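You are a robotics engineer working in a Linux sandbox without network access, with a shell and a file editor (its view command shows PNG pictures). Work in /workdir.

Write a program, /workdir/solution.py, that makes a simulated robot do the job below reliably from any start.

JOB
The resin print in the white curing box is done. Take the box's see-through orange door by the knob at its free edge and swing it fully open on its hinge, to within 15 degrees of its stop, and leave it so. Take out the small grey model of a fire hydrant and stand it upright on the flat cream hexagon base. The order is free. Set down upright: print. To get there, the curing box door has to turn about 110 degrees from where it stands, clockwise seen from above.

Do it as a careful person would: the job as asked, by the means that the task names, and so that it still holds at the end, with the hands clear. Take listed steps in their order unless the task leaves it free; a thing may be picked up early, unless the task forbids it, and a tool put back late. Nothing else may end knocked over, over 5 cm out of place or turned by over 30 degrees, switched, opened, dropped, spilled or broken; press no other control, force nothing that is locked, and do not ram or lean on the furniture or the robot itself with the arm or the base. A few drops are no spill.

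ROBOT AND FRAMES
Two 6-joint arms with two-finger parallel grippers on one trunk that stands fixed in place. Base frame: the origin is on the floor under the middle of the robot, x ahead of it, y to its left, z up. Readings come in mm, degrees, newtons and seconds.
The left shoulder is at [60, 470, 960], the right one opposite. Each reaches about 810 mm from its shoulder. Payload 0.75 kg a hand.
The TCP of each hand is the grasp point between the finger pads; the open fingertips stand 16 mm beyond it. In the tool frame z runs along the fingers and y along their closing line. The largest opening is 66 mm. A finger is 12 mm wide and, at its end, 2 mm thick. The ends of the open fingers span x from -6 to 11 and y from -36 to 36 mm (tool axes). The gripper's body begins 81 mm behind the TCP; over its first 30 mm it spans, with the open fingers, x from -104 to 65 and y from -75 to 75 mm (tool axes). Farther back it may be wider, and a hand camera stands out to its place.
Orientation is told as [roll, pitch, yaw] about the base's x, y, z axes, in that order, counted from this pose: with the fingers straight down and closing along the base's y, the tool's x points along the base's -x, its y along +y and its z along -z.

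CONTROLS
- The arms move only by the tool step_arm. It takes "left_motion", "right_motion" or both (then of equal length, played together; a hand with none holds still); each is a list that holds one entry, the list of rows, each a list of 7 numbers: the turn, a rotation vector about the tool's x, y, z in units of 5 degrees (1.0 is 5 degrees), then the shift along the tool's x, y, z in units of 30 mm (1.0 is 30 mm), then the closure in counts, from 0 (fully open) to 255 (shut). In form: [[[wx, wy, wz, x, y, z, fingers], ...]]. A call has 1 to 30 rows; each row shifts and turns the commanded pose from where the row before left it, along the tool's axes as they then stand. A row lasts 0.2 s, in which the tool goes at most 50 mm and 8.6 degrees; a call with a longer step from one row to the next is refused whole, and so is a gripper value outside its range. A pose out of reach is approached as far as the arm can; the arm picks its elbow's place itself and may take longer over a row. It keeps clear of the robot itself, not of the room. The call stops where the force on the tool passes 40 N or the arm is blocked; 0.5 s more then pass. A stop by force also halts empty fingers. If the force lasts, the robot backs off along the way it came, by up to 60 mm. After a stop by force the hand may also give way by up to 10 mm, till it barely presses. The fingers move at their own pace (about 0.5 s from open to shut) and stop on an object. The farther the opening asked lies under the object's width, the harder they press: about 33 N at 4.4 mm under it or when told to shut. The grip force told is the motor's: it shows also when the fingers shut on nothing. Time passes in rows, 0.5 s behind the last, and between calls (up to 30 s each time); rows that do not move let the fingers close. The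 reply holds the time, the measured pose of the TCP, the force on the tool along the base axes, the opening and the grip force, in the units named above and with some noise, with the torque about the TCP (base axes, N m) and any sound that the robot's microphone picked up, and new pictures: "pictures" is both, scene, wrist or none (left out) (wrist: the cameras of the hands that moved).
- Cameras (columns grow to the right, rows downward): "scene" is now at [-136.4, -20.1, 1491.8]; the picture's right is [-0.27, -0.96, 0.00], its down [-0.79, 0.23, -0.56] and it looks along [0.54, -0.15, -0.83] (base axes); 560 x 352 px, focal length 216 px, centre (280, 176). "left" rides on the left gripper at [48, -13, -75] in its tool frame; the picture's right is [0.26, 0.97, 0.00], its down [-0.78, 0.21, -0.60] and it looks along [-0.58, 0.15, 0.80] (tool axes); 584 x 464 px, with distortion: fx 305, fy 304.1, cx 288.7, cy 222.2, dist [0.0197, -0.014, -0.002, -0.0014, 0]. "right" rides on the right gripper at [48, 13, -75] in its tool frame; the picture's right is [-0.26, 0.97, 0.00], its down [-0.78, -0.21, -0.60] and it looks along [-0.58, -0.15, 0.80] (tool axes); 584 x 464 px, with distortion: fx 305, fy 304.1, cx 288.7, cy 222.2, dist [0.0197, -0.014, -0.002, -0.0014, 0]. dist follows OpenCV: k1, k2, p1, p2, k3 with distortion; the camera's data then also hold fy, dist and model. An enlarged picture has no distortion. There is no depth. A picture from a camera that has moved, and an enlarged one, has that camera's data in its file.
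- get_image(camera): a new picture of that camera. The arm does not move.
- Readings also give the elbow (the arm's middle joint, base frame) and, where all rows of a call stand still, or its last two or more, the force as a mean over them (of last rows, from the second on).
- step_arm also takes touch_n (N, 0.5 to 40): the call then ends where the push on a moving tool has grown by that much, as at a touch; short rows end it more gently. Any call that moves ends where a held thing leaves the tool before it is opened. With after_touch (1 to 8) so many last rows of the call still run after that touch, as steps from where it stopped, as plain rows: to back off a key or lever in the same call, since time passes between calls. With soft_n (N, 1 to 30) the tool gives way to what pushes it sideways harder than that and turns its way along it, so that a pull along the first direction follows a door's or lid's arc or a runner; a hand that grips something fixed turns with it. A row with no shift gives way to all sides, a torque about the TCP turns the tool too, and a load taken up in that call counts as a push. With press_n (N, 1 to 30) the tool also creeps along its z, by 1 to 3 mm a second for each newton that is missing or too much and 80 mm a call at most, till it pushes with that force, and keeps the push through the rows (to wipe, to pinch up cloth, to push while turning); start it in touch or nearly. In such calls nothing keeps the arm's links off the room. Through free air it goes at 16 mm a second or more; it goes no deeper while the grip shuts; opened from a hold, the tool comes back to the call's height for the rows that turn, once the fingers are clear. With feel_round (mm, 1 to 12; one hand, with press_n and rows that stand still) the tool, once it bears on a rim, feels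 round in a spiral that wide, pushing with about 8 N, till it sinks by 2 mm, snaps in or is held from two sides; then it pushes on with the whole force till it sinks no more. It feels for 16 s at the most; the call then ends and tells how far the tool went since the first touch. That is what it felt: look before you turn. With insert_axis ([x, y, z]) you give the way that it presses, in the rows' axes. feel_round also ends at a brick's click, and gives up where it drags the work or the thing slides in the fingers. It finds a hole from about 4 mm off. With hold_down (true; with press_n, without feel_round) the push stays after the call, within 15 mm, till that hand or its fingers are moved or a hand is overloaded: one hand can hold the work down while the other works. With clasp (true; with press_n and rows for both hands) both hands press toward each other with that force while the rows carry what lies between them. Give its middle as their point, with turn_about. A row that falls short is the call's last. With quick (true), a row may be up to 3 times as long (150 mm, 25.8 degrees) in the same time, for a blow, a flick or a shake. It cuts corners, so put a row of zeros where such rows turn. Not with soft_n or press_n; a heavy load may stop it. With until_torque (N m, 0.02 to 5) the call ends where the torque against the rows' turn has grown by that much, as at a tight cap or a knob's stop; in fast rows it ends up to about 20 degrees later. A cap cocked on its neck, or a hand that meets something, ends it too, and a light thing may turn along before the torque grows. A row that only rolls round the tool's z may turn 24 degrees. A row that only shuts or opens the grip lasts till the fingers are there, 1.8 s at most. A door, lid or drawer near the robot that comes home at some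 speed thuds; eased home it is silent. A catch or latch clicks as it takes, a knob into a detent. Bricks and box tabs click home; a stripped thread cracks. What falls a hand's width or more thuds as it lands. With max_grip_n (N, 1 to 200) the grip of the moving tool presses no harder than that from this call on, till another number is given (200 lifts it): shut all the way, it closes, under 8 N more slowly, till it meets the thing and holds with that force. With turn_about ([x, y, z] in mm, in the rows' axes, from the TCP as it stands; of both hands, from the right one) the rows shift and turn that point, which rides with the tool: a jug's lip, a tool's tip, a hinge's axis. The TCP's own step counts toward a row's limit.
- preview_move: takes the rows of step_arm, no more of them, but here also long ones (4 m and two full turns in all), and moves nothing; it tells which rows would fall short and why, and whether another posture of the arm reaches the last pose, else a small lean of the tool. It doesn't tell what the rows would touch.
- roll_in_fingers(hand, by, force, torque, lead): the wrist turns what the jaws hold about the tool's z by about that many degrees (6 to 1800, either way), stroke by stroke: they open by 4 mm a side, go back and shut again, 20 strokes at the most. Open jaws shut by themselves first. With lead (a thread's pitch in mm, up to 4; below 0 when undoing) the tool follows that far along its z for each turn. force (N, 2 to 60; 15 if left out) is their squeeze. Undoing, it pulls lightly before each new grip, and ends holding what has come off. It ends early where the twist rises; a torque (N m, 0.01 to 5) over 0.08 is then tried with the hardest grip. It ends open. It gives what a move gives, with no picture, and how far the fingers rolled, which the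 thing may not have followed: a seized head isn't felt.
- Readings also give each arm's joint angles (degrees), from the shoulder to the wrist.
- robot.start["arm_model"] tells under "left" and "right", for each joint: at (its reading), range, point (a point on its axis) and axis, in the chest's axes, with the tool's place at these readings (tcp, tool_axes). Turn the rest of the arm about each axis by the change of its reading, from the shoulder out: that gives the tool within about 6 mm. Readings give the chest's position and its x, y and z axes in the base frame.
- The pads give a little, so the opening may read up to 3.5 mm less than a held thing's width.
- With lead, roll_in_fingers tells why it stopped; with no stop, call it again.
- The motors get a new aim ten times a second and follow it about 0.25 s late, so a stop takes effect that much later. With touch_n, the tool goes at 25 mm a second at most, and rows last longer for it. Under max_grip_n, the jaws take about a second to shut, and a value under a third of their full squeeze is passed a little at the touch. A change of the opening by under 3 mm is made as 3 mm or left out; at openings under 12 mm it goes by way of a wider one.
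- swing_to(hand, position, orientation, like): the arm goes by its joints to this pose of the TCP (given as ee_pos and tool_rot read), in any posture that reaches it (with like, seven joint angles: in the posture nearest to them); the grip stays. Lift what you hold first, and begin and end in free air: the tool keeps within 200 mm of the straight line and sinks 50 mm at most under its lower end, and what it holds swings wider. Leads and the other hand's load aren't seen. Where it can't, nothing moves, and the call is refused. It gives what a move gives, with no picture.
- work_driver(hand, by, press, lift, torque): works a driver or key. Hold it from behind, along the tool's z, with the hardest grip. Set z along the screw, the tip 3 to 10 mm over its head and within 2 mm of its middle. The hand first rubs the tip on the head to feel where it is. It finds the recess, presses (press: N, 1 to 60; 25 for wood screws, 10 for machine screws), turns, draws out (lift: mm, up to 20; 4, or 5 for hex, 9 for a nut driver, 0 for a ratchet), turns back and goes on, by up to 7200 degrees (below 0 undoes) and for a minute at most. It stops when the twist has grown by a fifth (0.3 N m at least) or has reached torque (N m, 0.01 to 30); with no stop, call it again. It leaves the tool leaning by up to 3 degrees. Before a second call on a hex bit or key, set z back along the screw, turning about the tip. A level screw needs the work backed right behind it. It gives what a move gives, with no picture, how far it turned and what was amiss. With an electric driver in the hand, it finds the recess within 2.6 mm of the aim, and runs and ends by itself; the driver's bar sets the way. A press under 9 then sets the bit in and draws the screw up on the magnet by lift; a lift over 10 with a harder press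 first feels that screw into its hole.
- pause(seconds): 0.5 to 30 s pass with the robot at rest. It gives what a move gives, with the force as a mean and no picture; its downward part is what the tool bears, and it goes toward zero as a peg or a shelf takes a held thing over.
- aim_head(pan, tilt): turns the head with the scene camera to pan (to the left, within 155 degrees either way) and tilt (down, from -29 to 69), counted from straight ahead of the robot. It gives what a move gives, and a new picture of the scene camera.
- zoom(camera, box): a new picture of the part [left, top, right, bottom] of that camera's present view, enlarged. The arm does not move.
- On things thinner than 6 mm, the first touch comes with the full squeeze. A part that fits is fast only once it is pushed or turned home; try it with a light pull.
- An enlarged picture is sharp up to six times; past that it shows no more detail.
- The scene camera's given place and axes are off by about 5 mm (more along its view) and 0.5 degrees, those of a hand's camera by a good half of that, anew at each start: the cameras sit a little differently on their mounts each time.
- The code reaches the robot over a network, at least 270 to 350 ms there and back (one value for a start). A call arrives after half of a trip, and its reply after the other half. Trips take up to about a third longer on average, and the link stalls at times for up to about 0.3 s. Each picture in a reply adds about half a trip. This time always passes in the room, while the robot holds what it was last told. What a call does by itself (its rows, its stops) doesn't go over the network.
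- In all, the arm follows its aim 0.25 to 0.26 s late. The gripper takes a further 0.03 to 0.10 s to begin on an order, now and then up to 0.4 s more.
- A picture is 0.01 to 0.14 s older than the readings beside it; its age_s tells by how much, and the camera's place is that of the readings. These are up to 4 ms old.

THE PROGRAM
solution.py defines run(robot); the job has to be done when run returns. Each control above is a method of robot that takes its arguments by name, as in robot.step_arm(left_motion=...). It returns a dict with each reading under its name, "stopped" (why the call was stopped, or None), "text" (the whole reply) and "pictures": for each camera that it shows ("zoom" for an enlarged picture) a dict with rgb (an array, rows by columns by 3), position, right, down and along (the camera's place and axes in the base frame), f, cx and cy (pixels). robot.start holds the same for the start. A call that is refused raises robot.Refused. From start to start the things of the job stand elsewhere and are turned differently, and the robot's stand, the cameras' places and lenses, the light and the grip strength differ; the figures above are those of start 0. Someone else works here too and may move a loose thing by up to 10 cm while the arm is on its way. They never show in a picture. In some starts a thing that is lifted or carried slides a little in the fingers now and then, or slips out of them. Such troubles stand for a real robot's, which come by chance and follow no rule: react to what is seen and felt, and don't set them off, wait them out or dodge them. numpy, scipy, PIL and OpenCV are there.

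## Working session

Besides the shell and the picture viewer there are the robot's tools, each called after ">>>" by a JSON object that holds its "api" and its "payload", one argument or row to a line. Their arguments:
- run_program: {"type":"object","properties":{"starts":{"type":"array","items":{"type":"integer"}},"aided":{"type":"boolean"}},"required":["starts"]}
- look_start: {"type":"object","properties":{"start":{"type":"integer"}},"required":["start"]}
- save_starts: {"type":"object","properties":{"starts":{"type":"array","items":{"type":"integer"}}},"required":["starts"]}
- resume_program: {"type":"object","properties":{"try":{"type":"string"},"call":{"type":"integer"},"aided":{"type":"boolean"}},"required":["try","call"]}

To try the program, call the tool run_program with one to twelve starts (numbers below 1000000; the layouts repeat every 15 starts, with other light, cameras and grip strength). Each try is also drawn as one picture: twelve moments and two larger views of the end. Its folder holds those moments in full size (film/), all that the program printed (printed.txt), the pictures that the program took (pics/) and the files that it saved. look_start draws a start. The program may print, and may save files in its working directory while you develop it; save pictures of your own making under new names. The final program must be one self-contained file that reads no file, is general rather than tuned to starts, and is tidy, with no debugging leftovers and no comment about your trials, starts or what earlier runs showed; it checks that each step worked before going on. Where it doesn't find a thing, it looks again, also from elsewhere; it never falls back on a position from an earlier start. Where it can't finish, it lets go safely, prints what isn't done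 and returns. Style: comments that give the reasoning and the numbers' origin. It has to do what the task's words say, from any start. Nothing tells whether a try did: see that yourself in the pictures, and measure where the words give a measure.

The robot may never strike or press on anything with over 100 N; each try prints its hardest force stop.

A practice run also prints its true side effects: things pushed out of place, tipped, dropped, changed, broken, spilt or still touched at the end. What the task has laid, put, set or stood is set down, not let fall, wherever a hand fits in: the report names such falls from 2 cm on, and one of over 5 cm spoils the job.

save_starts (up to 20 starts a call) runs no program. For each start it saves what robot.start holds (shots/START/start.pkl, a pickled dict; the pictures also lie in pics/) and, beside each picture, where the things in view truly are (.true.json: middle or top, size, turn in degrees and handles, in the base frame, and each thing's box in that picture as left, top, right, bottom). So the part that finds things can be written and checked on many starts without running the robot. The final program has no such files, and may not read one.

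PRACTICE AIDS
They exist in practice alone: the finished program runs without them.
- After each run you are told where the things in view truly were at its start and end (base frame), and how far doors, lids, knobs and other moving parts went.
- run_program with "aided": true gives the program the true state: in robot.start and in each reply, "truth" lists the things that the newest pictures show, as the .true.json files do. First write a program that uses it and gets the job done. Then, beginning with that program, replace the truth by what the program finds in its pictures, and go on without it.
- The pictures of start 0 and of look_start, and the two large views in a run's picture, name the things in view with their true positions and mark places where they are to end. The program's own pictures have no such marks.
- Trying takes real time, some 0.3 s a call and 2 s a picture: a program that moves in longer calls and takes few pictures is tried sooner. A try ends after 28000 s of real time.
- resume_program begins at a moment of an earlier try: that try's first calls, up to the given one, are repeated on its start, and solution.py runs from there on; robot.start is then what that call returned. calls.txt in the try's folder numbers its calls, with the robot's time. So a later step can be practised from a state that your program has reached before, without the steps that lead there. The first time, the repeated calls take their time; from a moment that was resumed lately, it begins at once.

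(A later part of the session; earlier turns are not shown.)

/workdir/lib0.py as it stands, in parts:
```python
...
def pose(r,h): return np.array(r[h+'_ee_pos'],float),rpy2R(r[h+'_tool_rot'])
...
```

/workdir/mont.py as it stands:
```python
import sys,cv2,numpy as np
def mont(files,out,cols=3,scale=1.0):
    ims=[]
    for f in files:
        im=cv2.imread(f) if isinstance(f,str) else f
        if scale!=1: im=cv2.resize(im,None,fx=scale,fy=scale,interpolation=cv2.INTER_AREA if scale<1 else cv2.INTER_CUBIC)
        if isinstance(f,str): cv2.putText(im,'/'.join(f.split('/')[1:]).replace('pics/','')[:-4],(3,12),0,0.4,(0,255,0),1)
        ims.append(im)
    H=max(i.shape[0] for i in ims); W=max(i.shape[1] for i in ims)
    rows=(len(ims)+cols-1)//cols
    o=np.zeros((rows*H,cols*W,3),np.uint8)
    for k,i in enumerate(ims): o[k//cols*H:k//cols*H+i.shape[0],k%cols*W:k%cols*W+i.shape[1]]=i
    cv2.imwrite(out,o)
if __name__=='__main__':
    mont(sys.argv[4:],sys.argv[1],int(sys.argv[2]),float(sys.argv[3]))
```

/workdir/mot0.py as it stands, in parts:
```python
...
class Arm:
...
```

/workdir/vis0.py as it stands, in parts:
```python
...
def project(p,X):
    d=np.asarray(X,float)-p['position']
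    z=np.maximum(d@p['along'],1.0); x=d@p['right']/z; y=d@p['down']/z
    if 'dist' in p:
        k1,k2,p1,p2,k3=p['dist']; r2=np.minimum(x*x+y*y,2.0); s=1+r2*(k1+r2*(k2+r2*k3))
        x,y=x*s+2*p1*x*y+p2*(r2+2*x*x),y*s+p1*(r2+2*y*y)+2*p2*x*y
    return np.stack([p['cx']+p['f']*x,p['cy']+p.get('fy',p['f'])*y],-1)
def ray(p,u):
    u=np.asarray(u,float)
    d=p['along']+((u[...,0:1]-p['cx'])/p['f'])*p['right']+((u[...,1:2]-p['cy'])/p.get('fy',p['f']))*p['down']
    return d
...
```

View /workdir/tmp/m.png

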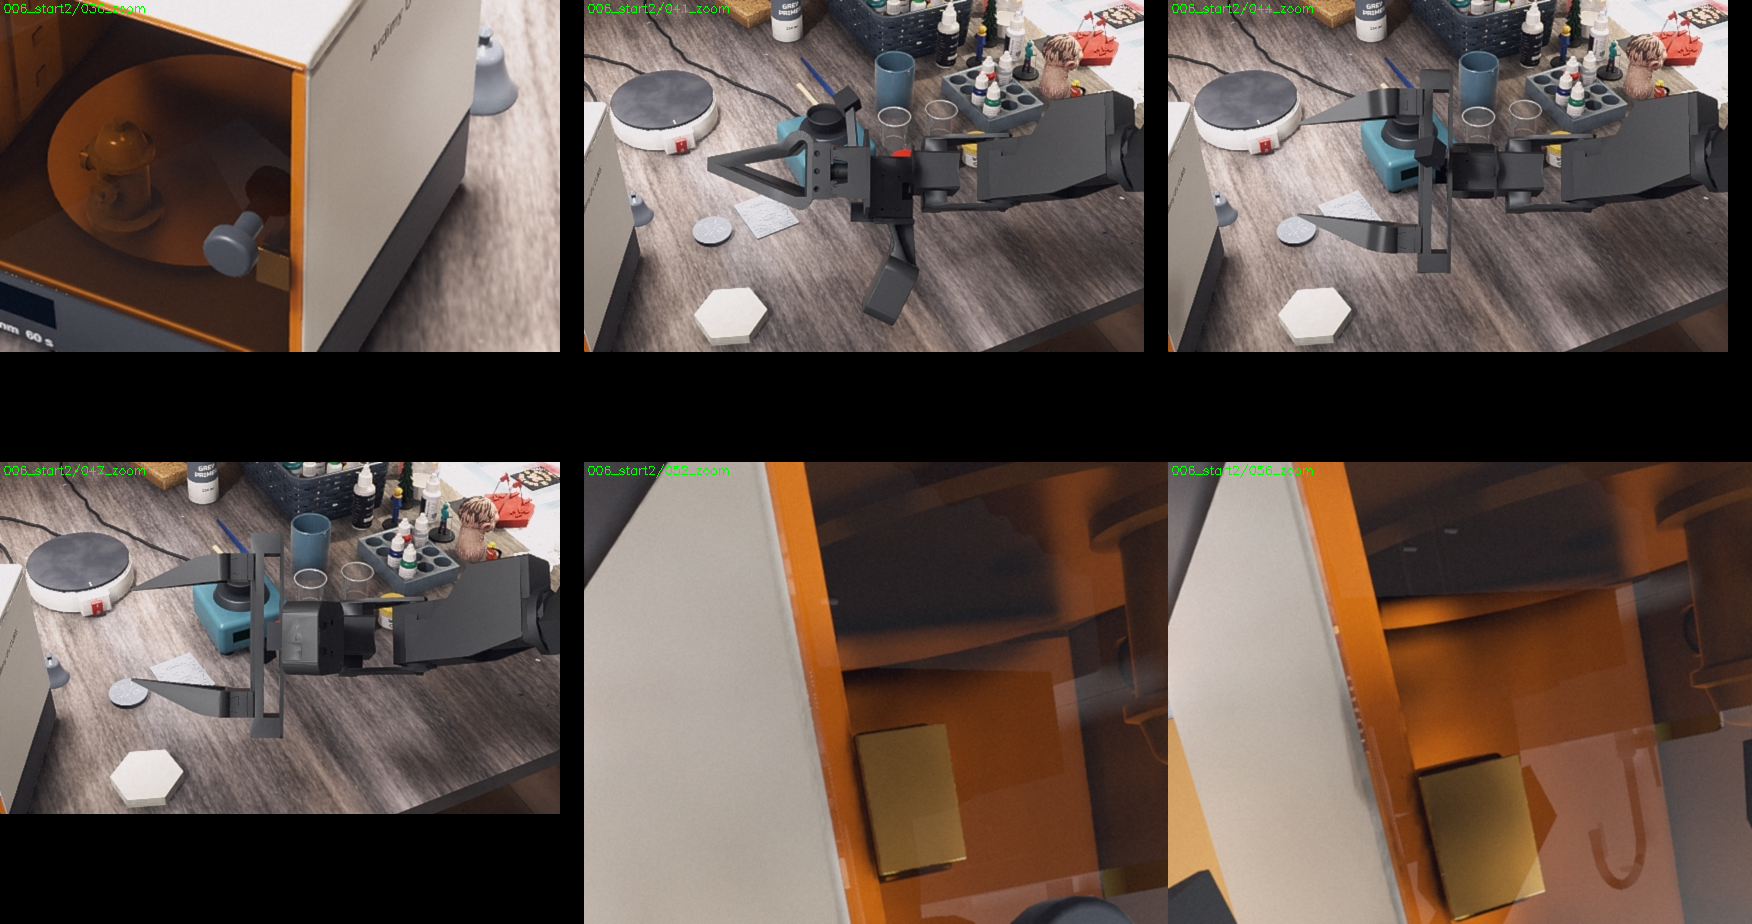

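View /workdir/runs/006_start2/film.png

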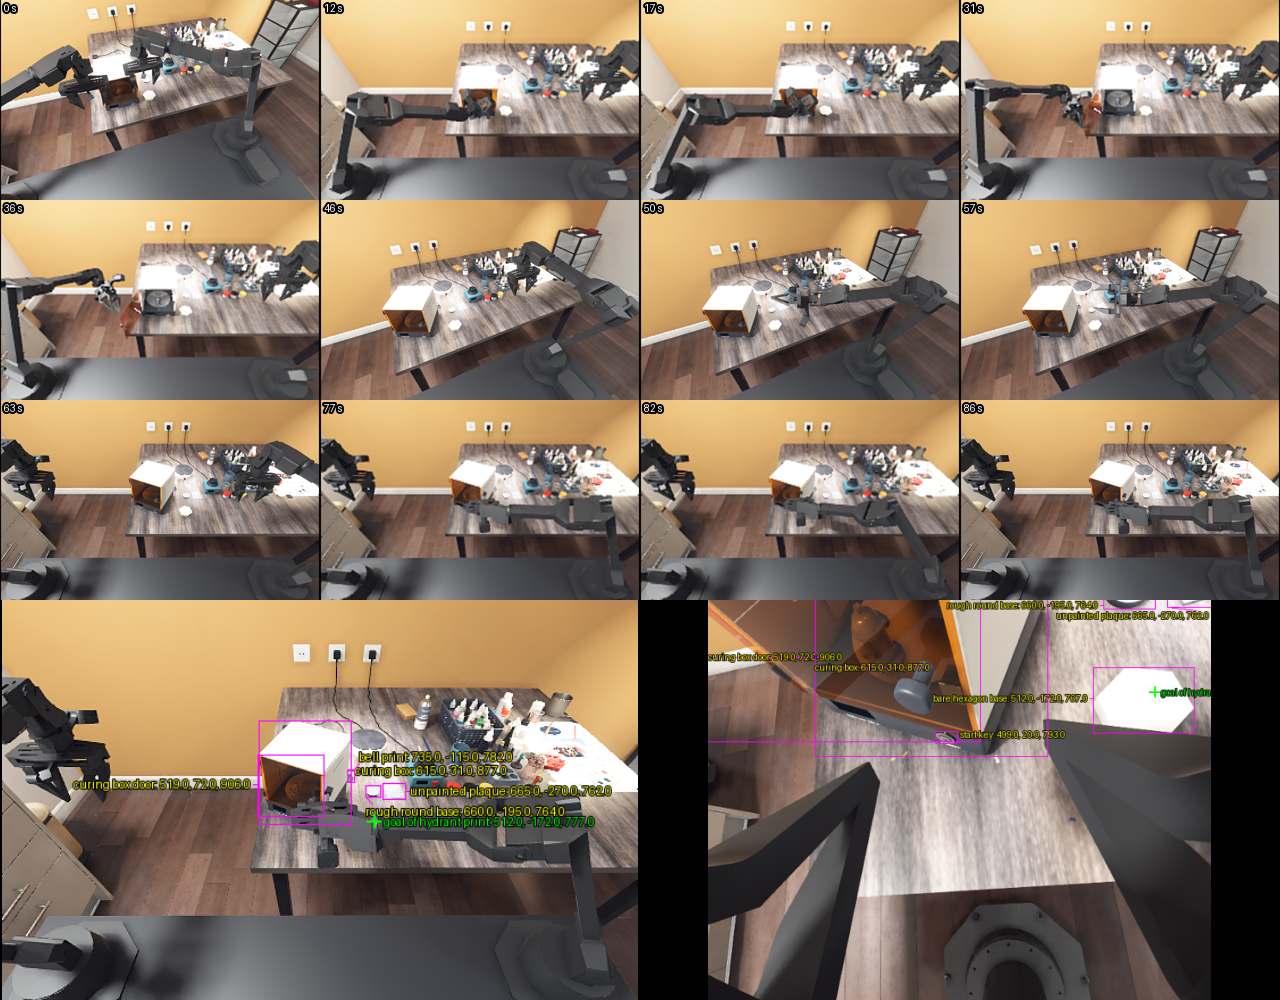

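```bash
cd /workdir; cat > an4.py <<'EOF'
from lib0 import *
from vis0 import *
from mont import mont
log=pickle.load(open('runs/006_start2/log.pkl','rb'))
ims=[]
for tag,r in log:
    if tag in('side','top'):
        p=r['pictures']['zoom']; P,R=pose(r,'right'); s=2.5
        im=cv2.resize(p['rgb'][:,:,::-1].copy(),None,fx=s,fy=s,interpolation=cv2.INTER_CUBIC)
        im=(255*(im/255.)**0.6).astype(np.uint8)
        ax=0 if tag=='side' else 1
        for z in range(-260,21,20):
            for x in range(-120,101,20):
                u=project(p,P+R[:,2]*z+R[:,ax]*x)*s
                cv2.circle(im,(int(u[0]),int(u[1])),2,(0,0,255) if z==0 or x==0 else (0,255,255) if z%100==0 or x%100==0 else (0,255,0),-1)
        ims.append(im[130:850,250:1400] if tag=='side' else im[130:750,250:1400])
cv2.imwrite('tmp/m.png',np.vstack(ims))
for tag,r in log:
    if tag=='hand_in_full':
        p=r['pictures']['scene']; print(p['position'],p['f'])
r=pickle.load(open('runs/005_start2/log.pkl','rb'))[0][1]; p=r['pictures']['scene']
for u in [(280,279),(50,280),(20,300),(8,330)]:
  d=ray(p,u); print(u,[np.round(p['position']+d*(z-p['position'][2])/d[2]) for z in (833,)])
EOF
python3 an4.py
```

```text
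Traceback (most recent call last):
  File "/workdir/an4.py", line 8, in <module>
    p=r['pictures']['zoom']; P,R=pose(r,'right'); s=2.5
                                 ~~~~^^^^^^^^^^^
  File "/workdir/lib0.py", line 17, in pose
    def pose(r,h): return np.array(r[h+'_ee_pos'],float),rpy2R(r[h+'_tool_rot'])
                                   ~^^^^^^^^^^^^^
KeyError: 'right_ee_pos'
```

View /workdir/tmp/m.png

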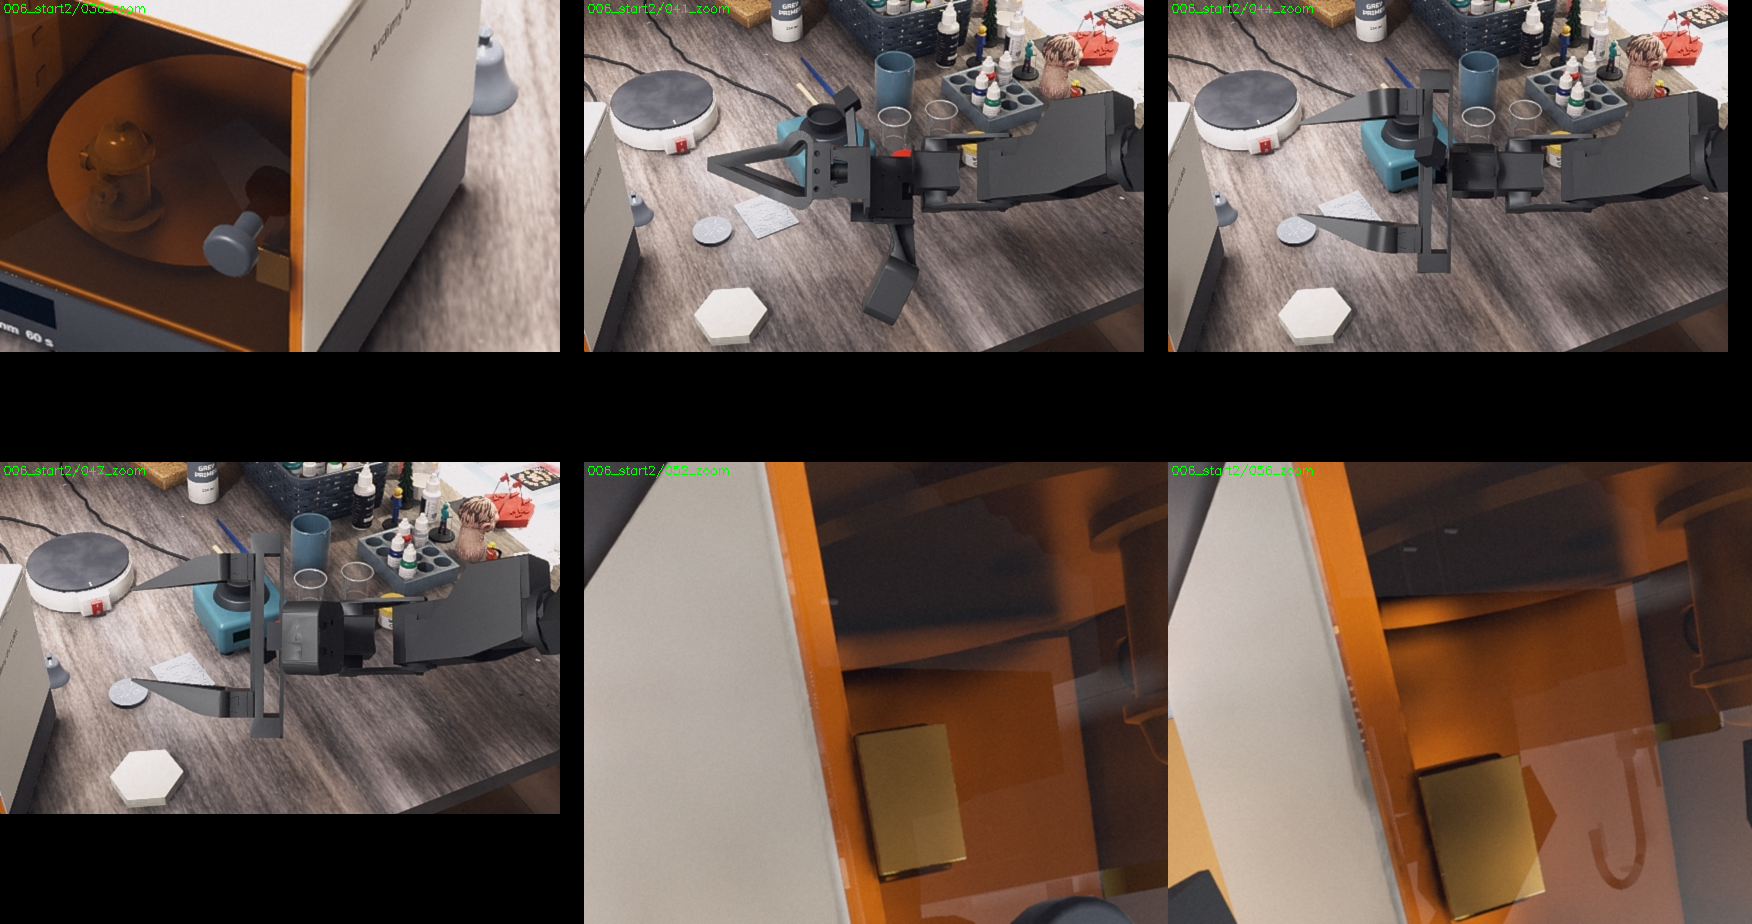

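```bash
cd /workdir; python3 - <<'EOF'
s=open('an4.py').read()
s=s.replace("P,R=pose(r,'right'); s=2.5","""s=2.5
        P,R={'side':(np.array([ 341.1, -155.7, 1115.2]), np.array([[ 0.57526121,  0.7018054 ,  0.42017106],[-0.26824871, -0.32340573,  0.90744221],[ 0.77273357, -0.63472665,  0.00221562]])),'top':(np.array([ 341.2, -156.1, 1113.5]), np.array([[-0.69008294,  0.58745423,  0.4227092 ],[ 0.32472838, -0.27064828,  0.90625658],[ 0.64678978,  0.76265788, -0.0039933 ]]))}[tag]""")
s=s.replace("cv2.imwrite('tmp/m.png',np.vstack(ims))","cv2.imwrite('tmp/m.png',cv2.resize(np.vstack(ims),None,fx=.8,fy=.8,interpolation=cv2.INTER_AREA)); print(log[0][1].keys())")
open('an4.py','w').write(s)
EOF
python3 an4.py
```

```text
dict_keys(['stopped', 'text', 'taken', 'truth', 'pictures'])
[-1.2350e+02 -2.0000e-01  1.5065e+03] 270.3
(280, 279) [array([177.,  -1., 833.])]
(50, 280) [array([176., 584., 833.])]
(20, 300) [array([127., 627., 833.])]
(8, 330) [array([ 62., 610., 833.])]
```

View /workdir/tmp/m.png

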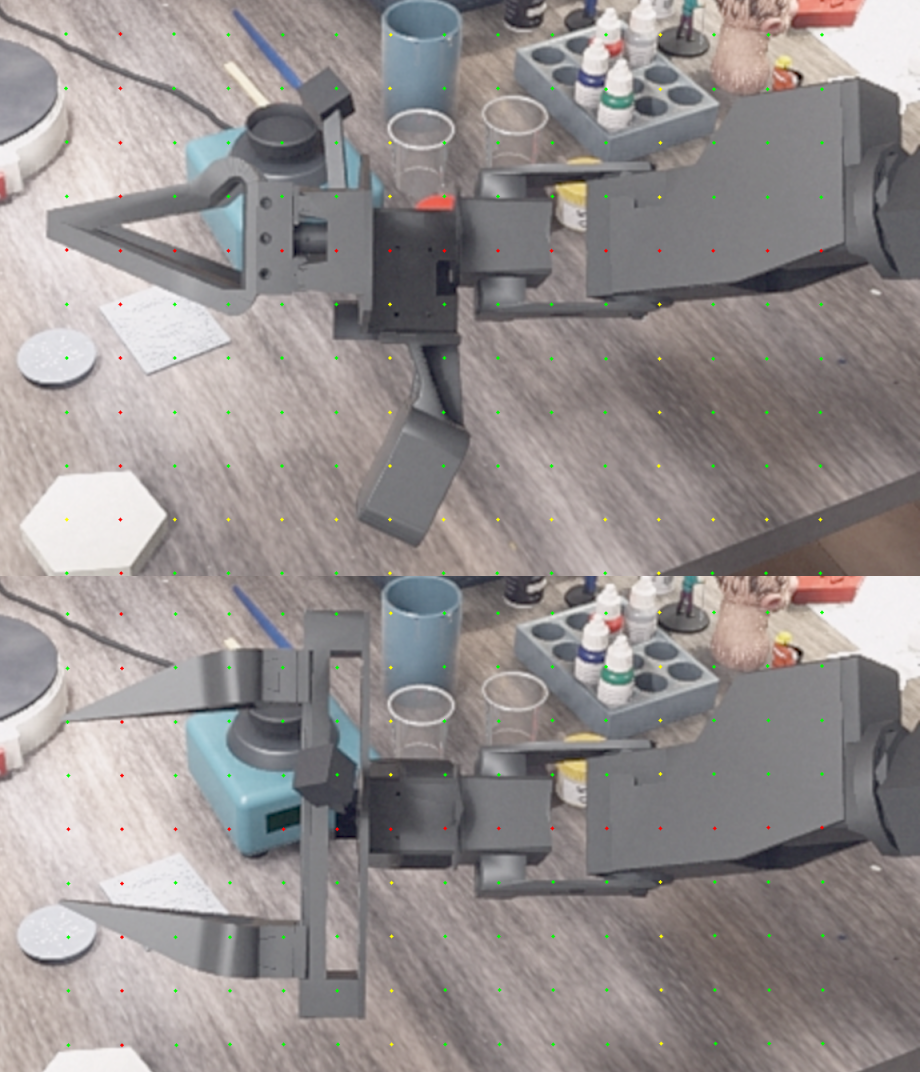

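```bash
mkdir -p /workdir/src; cd /workdir/src; cat > a_head.py <<'EOF'
"""Open the curing box by its knob and stand the hydrant print on the hexagon base.

The head camera finds the things and checks each result; it is good to about 1 cm. The hands lie
up to 2 cm from where they are read, so every grasp and the setting down are aimed by the hand's
own camera. All things are found by fitting the outline of their known shape to a picture.
Lengths are in mm, angles in degrees, forces in N.
"""
import itertools
from collections import namedtuple

import cv2
import numpy as np
from scipy.ndimage import map_coordinates
from scipy.spatial.transform import Rotation

X, Y, Z = np.eye(3)


class Trouble(Exception):
    """A step did not work."""


def turn(axis, degrees):
    """Rotation matrix about a unit axis."""
    x, y, z = axis
    k = np.array([[0, -z, y], [z, 0, -x], [-y, x, 0]])
    a = np.radians(degrees)
    return np.eye(3) + np.sin(a) * k + (1 - np.cos(a)) * k @ k


def turn_by(vector):
    return Rotation.from_rotvec(vector, degrees=True).as_matrix()


def turn_of(matrix):
    return Rotation.from_matrix(matrix).as_rotvec(degrees=True)


def wrap(degrees):
    return (degrees + 180) % 360 - 180


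def bearing(vector):
    return np.degrees(np.arctan2(vector[1], vector[0]))


def length(vector):
    return np.linalg.norm(vector, axis=-1)


# A rigid placement: origin, and axes as columns.
class Pose(namedtuple("Pose", "at axes")):
    def to_world(self, points):
        return self.at + np.asarray(points) @ self.axes.T

    def to_local(self, points):
        return (np.asarray(points) - self.at) @ self.axes

    def shifted(self, by):
        return Pose(self.at + by, self.axes)

    def backed(self, by):
        return self.shifted(-by * self.axes[:, 2])

    def times(self, local):
        return Pose(self.to_world(local.at), self.axes @ local.axes)

    def inverse(self):
        return Pose(-self.at @ self.axes, self.axes.T)

EOF
cat > b_things.py <<'EOF'

# ---------------------------------------------------------------------------------------------
# The things' shapes, measured in enlarged pictures.
# The box's frame stands on the table under its middle; x points in through the door, y to the
# hinge's side. The door's frame has the same axes when shut and stands on the hinge's line.
# ---------------------------------------------------------------------------------------------
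BOX_HALF, BOX_HEIGHT = 100.0, 235.0
FLOOR, CEILING, PLATE = 57.0, 227.0, 63.0  # heights of the chamber's floor, roof and turntable
HINGE = np.array([-104.0, 99.0, 0.0])
KNOB = np.array([-22.0, -177.0, 145.0])  # middle of the knob's head, door frame
DOOR_STOP = 110.0
# Blocks as (x from, x to, y from, y to, z from, z to).
BOX_BLOCKS = np.array([
    (-101, 100, -100, 100, 0, FLOOR), (-100, 100, -100, 100, CEILING, BOX_HEIGHT),
    (-100, 100, -100, -92, 0, BOX_HEIGHT), (-100, 100, 92, 100, 0, BOX_HEIGHT),
    (92, 100, -100, 100, 0, BOX_HEIGHT), (-100, -86, -92, -78, 118, 140)])  # the last: the catch
DOOR_BLOCKS = np.array([(-2, 2, -205, 0, FLOOR, BOX_HEIGHT), (-27, 0, -188, -166, 134, 156)])


def door_pose(box, angle):
    return box.times(Pose(HINGE, turn(Z, -angle)))

EOF
cat > c_kin.py <<'EOF'

# ---------------------------------------------------------------------------------------------
# The arm's kinematics, from robot.start["arm_model"]. Joints: waist, shoulder, elbow, forearm
# roll, wrist pitch, wrist roll, all counted as on the right arm.
# ---------------------------------------------------------------------------------------------
SHOULDER = {"left": np.array([60.0, 470.0, 960.0]), "right": np.array([60.0, -470.0, 960.0])}
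JOINT_SIGNS = {"left": np.array([-1, 1, 1, -1, 1, -1]), "right": np.ones(6)}
UPPER_ARM, UPPER_ARM_LEAN, FOREARM, HAND = 305.85, 11.23, 300.0, 199.7
FINGERS_AHEAD = np.array([[0.0, 0, 1], [0, 1, 0], [-1, 0, 0]])  # tool axes, pointing along x
FINGERS_DOWN = np.diag([-1.0, 1, -1])  # tool axes at a reading of [0, 0, 0]
# Plans keep 6 to 10 degrees inside the joints' ranges, which leaves room to correct by sight. The
# elbow stays well bent: on a stretched arm friction alone reads nearly as a 40 N force stop.
JOINTS_LOW = np.array([-100, -95, 38, -165, -96, -165])
JOINTS_HIGH = np.array([100, 64, 168, 165, 117, 165])
WRIST_BEND = 12  # a straighter wrist has to spin its forearm for small turns of the hand
TRAVEL_HEIGHT = 1270  # a wrist this high keeps the hand, 216 mm long, over a box on a table


def hand_axes(heading, tilt, roll=0.0):
    """Fingers point along heading and tilt down; at roll 0 the hand's camera is underneath."""
    return turn(Z, heading) @ turn(Y, tilt) @ FINGERS_AHEAD @ turn(Z, roll)


def forward(side, q):
    """The tool's pose, the wrist and the elbow."""
    plane = turn(Z, q[0])
    elbow = SHOULDER[side] + plane @ turn(Y, q[1] + UPPER_ARM_LEAN) @ Z * UPPER_ARM
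    forearm = plane @ turn(Y, q[1] + q[2] - 90)
    wrist = elbow + forearm[:, 0] * FOREARM
    axes = forearm @ turn(X, q[3]) @ turn(Y, q[4]) @ turn(X, q[5]) @ FINGERS_AHEAD
    return Pose(wrist + axes[:, 2] * HAND, axes), wrist, elbow


def arm_joints(side, wrist):
    """Waist, shoulder and elbow for a place of the wrist; out of reach, the arm is stretched."""
    w = wrist - SHOULDER[side]
    d = length(w)
    rise = np.degrees(np.arcsin(w[2] / d))
    upper, fore = (np.degrees(np.arccos(np.clip((a * a + d * d - b * b) / (2 * a * d), -1, 1)))
                   for a, b in ((UPPER_ARM, FOREARM), (FOREARM, UPPER_ARM)))
    return np.array([bearing(w), 90 - rise - upper - UPPER_ARM_LEAN, upper + fore + UPPER_ARM_LEAN])


def postures(side, pose):
    """The two sets of joints for a pose: with the wrist bent one way and the other."""
    arm = arm_joints(side, pose.at - pose.axes[:, 2] * HAND)
    m = (turn(Z, arm[0]) @ turn(Y, arm[1] + arm[2] - 90)).T @ pose.axes @ FINGERS_AHEAD.T
    a, b, c = np.degrees([np.arctan2(m[1, 0], -m[2, 0]), np.arccos(np.clip(m[0, 0], -1, 1)),
                          np.arctan2(m[0, 1], m[0, 2])])
    return np.r_[arm, a, b, c], np.r_[arm, wrap(a + 180), -b, wrap(c + 180)]


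def joint_path(side, poses, q):
    """Joints along the poses, going on from q without a jump: the rolls may leave their range."""
    path = []
    for pose in poses:
        q = q + min((wrap(other - q) for other in postures(side, pose)), key=length)
        path.append(q)
    return path


def line(a, b, step=10.0):
    """Poses on the straight way from a to b, without a; a degree counts as 4 mm."""
    spin = turn_of(a.axes.T @ b.axes)
    n = int(max(length(b.at - a.at), 4 * length(spin)) / step) + 1
    return [Pose(a.at + (b.at - a.at) * k / n, a.axes @ turn_by(spin * k / n))
            for k in range(1, n + 1)]


def joint_line(a, b, step=2.5):
    return list(np.linspace(a, b, int(np.abs(b - a).max() / step) + 2)[1:])


def raised(side, q):
    """The same joints with the wrist lifted to travel height, drawn in as far as that needs."""
    out = forward(side, q)[1] - SHOULDER[side]
    out[:2] *= min(1.0, 450 / length(out[:2]))
    out[2] = TRAVEL_HEIGHT - SHOULDER[side][2]
    return np.r_[arm_joints(side, SHOULDER[side] + out), q[3:]]


def parked(side, q):
    """The same wrist joints with the arm drawn in before its shoulder, out of the head's view."""
    wrist = np.array([280.0, SHOULDER[side][1], TRAVEL_HEIGHT])
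    return np.r_[arm_joints(side, wrist), q[3:]]


def joint_room(path):
    """Degrees left to the nearest planning limit along a path."""
    q = np.array(path)
    return min((q - JOINTS_LOW).min(), (JOINTS_HIGH - q).min(), np.abs(q[:, 4]).min() - WRIST_BEND)


# ---------------------------------------------------------------------------------------------
# Clearance between the arm and the things.
# ---------------------------------------------------------------------------------------------
def block_points(block, spacing=18.0):
    sides = [np.linspace(a, b, int((b - a) / spacing) + 2) for a, b in np.reshape(block, (3, 2))]
    return np.array(list(itertools.product(*sides)))


# The open hand in the tool's frame, measured in side views of it. The fingers' ends are left
# out, as they have to come close to things.
HAND_POINTS = np.concatenate([block_points(block) for block in (
    (-27, 27, 38, 62, -72, -42), (-27, 27, -62, -38, -72, -42),  # roots of the fingers
    (-17, 17, 35, 48, -42, -20), (-17, 17, -48, -35, -42, -20),  # their middles
    (-20, 20, -75, 75, -96, -72),  # rail
    (20, 65, -25, 25, -92, -68),  # hand camera
    (-36, 27, -28, 28, -215, -96),  # motor and wrist
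    (-85, -36, -22, 22, -134, -104), (-108, -85, -22, 22, -120, -94))])  # mount on the far side
FOREARM_RADIUS = 45.0
PLATFORM = np.array([(-400, 180, -700, 700, 0, 835)])  # the slab that the arms stand on
ORIGIN = Pose(np.zeros(3), np.eye(3))


def obstacles(box, angle):
    """(frame, blocks) of all that the arm could meet, with the door at that angle."""
    table = np.array([(-2000, 2000, -2000, 2000, -50, 0)])
    return [(ORIGIN, PLATFORM), (box, table), (box, BOX_BLOCKS), (door_pose(box, angle), DOOR_BLOCKS)]


def distance(points, things):
    """From the nearest of the points to the nearest block; 0 inside one."""
    nearest = np.inf
    for frame, blocks in things:
        p = frame.to_local(points)[:, None]
        outside = np.maximum(np.maximum(blocks[:, 0::2] - p, p - blocks[:, 1::2]), 0)
        nearest = min(nearest, length(outside).min())
    return nearest


def clearance(side, path, things):
    limbs = [forward(side, q) for q in path]
    hand = np.concatenate([tool.to_world(HAND_POINTS) for tool, _, _ in limbs])
    forearm = np.concatenate([np.linspace(wrist, elbow, 10) for _, wrist, elbow in limbs])
    return min(distance(hand, things), distance(forearm, things) - FOREARM_RADIUS)


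def way_up(side, q):
    """Sparse joints from q to the parked posture, for checking the way that Arm.park takes."""
    high = raised(side, q)
    return joint_line(q, high, 5) + joint_line(high, parked(side, q), 10)

EOF
cat > d_plan.py <<'EOF'

# ---------------------------------------------------------------------------------------------
# Planning the door's swing.
# ---------------------------------------------------------------------------------------------
KNOB_STANDOFF = 70.0  # the open fingers come down this far from the knob, and leave so too
Swing = namedtuple("Swing", "side tilt twist goal joints")


def knob_grip(box, angle, tilt, twist):
    """The tool on the knob's head. Its fingers lean by tilt from the knob's axis, and twist turns
    that lean round the axis, so the pads always lie flat on the head's rim."""
    return door_pose(box, angle).times(Pose(KNOB, turn(X, twist) @ hand_axes(0, tilt)))


def plan_swing(box, start, goal):
    """The hand and grip with the most room to take the door from start to goal, or None."""
    angles = np.linspace(start, goal, int(abs(goal - start) / 6) + 2)
    options = []
    for side, tilt, twist in itertools.product(SHOULDER, (30, 40, 50), range(-90, 91, 15)):
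        arc = [knob_grip(box, angle, tilt, twist) for angle in angles]
        way = [arc[0].backed(KNOB_STANDOFF)] + arc + [arc[-1].backed(KNOB_STANDOFF)]
        for q in postures(side, way[0]):
            path = joint_path(side, way, q)
            options.append((joint_room(path), Swing(side, tilt, twist, goal, q), path))
    best, best_room = None, 0.0
    for room, swing, path in sorted(options, key=lambda option: -option[0]):
        if room <= best_room:
            break
        # Holding the knob, the hand keeps its distance from the door; elsewhere it needs room
        # for the 2 cm that it may be off.
        held = min(clearance(swing.side, [q], obstacles(box, angle)[:3])
                   for q, angle in zip(path[1:], angles))
        free = min(clearance(swing.side, [q] + way_up(swing.side, q), obstacles(box, angle))
                   for q, angle in ((path[0], start), (path[-1], goal)))
        room = min(room, held - 12, free - 25)
        if room > best_room:
            best, best_room = swing, room
    return best

EOF
cd ..; cat > an5.py <<'EOF'
import time
src=''.join(open('src/'+f).read() for f in ['a_head.py','b_things.py','c_kin.py','d_plan.py'])
exec(src.replace("    return best\n","    return best,best_room\n"))
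np.set_printoptions(precision=0,suppress=True,linewidth=200)
print(len(HAND_POINTS))
LAY=[(544,49,45),(580,14,45),(570,0,0),(509,84,45),(570,-100,0),(615,49,45),(544,120,45),(620,-50,0)]
for l in LAY:
    box=Pose(np.array([l[0],l[1],760.]),turn(Z,l[2]))
    for a,b in [(0,104),(0,52),(52,104),(0,70),(70,104)]:
        t=time.time(); s,room=plan_swing(box,a,b)
        print(l,a,b,s and (s.side,s.tilt,s.twist,s.joints),round(room,1),round(time.time()-t,1))
EOF
python3 an5.py
```

```text
578
(544, 49, 45) 0 104 ('right', 50, 60, array([  15.,   35.,   88., -102.,  -66.,  132.])) 0.0 0.4
(544, 49, 45) 0 52 ('right', 30, 45, array([ 22.,  22., 113., -71., -44.,  94.])) 21.0 0.3
(544, 49, 45) 52 104 ('left', 30, -60, array([-80.,  37.,  92., -72., -48., -14.])) 17.1 0.2
(544, 49, 45) 0 70 ('right', 50, 60, array([  15.,   35.,   88., -102.,  -66.,  132.])) 12.7 0.3
(544, 49, 45) 70 104 ('left', 30, -60, array([-77.,  26., 113., -40., -41., -38.])) 21.1 0.2
(580, 14, 45) 0 104 ('right', 50, 60, array([  10.,   39.,   80., -106.,  -71.,  135.])) 5.6 0.4
(580, 14, 45) 0 52 ('right', 30, 60, array([ 13.,  31., 105., -77., -58., 108.])) 22.8 0.2
(580, 14, 45) 52 104 ('right', 50, 15, array([ 61.,  -0., 121., -52.,  42., 108.])) 12.5 0.2
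(580, 14, 45) 0 70 ('right', 40, 60, array([ 11.,  34.,  94., -94., -63., 123.])) 16.3 0.3
(580, 14, 45) 70 104 ('left', 30, -75, array([-72.,  35., 105., -26., -45., -61.])) 18.8 0.2
(570, 0, 0) 0 104 ('left', 30, -30, array([ -73.,   39.,   77., -102.,  -50.,   42.])) 9.5 0.4
(570, 0, 0) 0 52 ('left', 30, -60, array([-71.,  37.,  93., -69., -46., -16.])) 17.4 0.2
(570, 0, 0) 52 104 ('left', 40, -45, array([ -45.,   10.,  127., -110.,   35.,   81.])) 20.0 0.2
(570, 0, 0) 0 70 ('left', 40, -75, array([-65.,  35., 103., -38., -44., -54.])) 17.9 0.3
(570, 0, 0) 70 104 ('left', 30, -30, array([ -38.,    5.,  136., -106.,   44.,  104.])) 28.4 0.2
(509, 84, 45) 0 104 None 0.0 0.4
(509, 84, 45) 0 52 ('right', 40, 60, array([ 23.,  27., 107., -82., -54., 115.])) 18.7 0.3
(509, 84, 45) 52 104 ('left', 30, -45, array([-85.,  31.,  97., -86., -50.,   8.])) 15.4 0.3
(509, 84, 45) 0 70 ('right', 50, -15, array([ 52.,  16.,  99., -34.,  30.,  26.])) 13.3 0.3
(509, 84, 45) 70 104 ('left', 30, -45, array([-84.,  20., 118., -60., -40., -11.])) 16.3 0.2
(570, -100, 0) 0 104 None 0.0 0.3
(570, -100, 0) 0 52 ('right', 40, 15, array([ 54.,   2., 127., -76.,  33., 122.])) 15.4 0.2
(570, -100, 0) 52 104 ('left', 50, -45, array([-52.,  23.,  99., -78.,  33.,  43.])) 17.5 0.2
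(570, -100, 0) 0 70 ('left', 50, -75, array([-65.,  44.,  82., -34., -28., -52.])) 5.4 0.3
(570, -100, 0) 70 104 ('left', 30, -45, array([ -47.,   19.,  119., -111.,   45.,   89.])) 28.7 0.2
(615, 49, 45) 0 104 ('right', 50, 60, array([  13.,   47.,   64., -107.,  -71.,  143.])) 6.6 0.4
(615, 49, 45) 0 52 ('right', 30, -60, array([  47.,   29.,  109., -135.,   41.,   87.])) 19.0 0.2
(615, 49, 45) 52 104 ('left', 30, -60, array([-72.,  40.,  87., -67., -41., -14.])) 12.9 0.2
(615, 49, 45) 0 70 ('right', 30, 45, array([ 19.,  32.,  96., -82., -45., 106.])) 17.2 0.3
(615, 49, 45) 70 104 ('left', 30, -75, array([-66.,  33., 110., -16., -47., -67.])) 20.9 0.2
(544, 120, 45) 0 104 ('left', 40, -75, array([-70.,  56.,  59., -93., -74., -12.])) 1.4 0.4
(544, 120, 45) 0 52 ('right', 40, 60, array([ 25.,  34.,  94., -85., -52., 122.])) 19.7 0.2
(544, 120, 45) 52 104 ('left', 30, -45, array([-79.,  27., 105., -79., -47.,   2.])) 20.8 0.3
(544, 120, 45) 0 70 ('right', 50, 0, array([45., 24., 85.,  0., 31., -1.])) 14.8 0.3
(544, 120, 45) 70 104 ('left', 30, -45, array([-77.,  16., 125., -49., -38., -19.])) 21.0 0.2
(620, -50, 0) 0 104 ('left', 30, -45, array([-68.,  48.,  64., -97., -43.,  30.])) 0.3 0.4
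(620, -50, 0) 0 52 ('right', 50, 60, array([ 32.,  12., 129., -26., -31.,  87.])) 15.3 0.2
(620, -50, 0) 52 104 ('left', 30, 45, array([-78.,  25., 109., -76., -46.,  98.])) 21.8 0.2
(620, -50, 0) 0 70 ('left', 40, -75, array([-62.,  44.,  84., -42., -35., -46.])) 7.2 0.3
(620, -50, 0) 70 104 ('left', 40, -30, array([-39.,  15., 111., -77.,  43.,  73.])) 25.9 0.2
```

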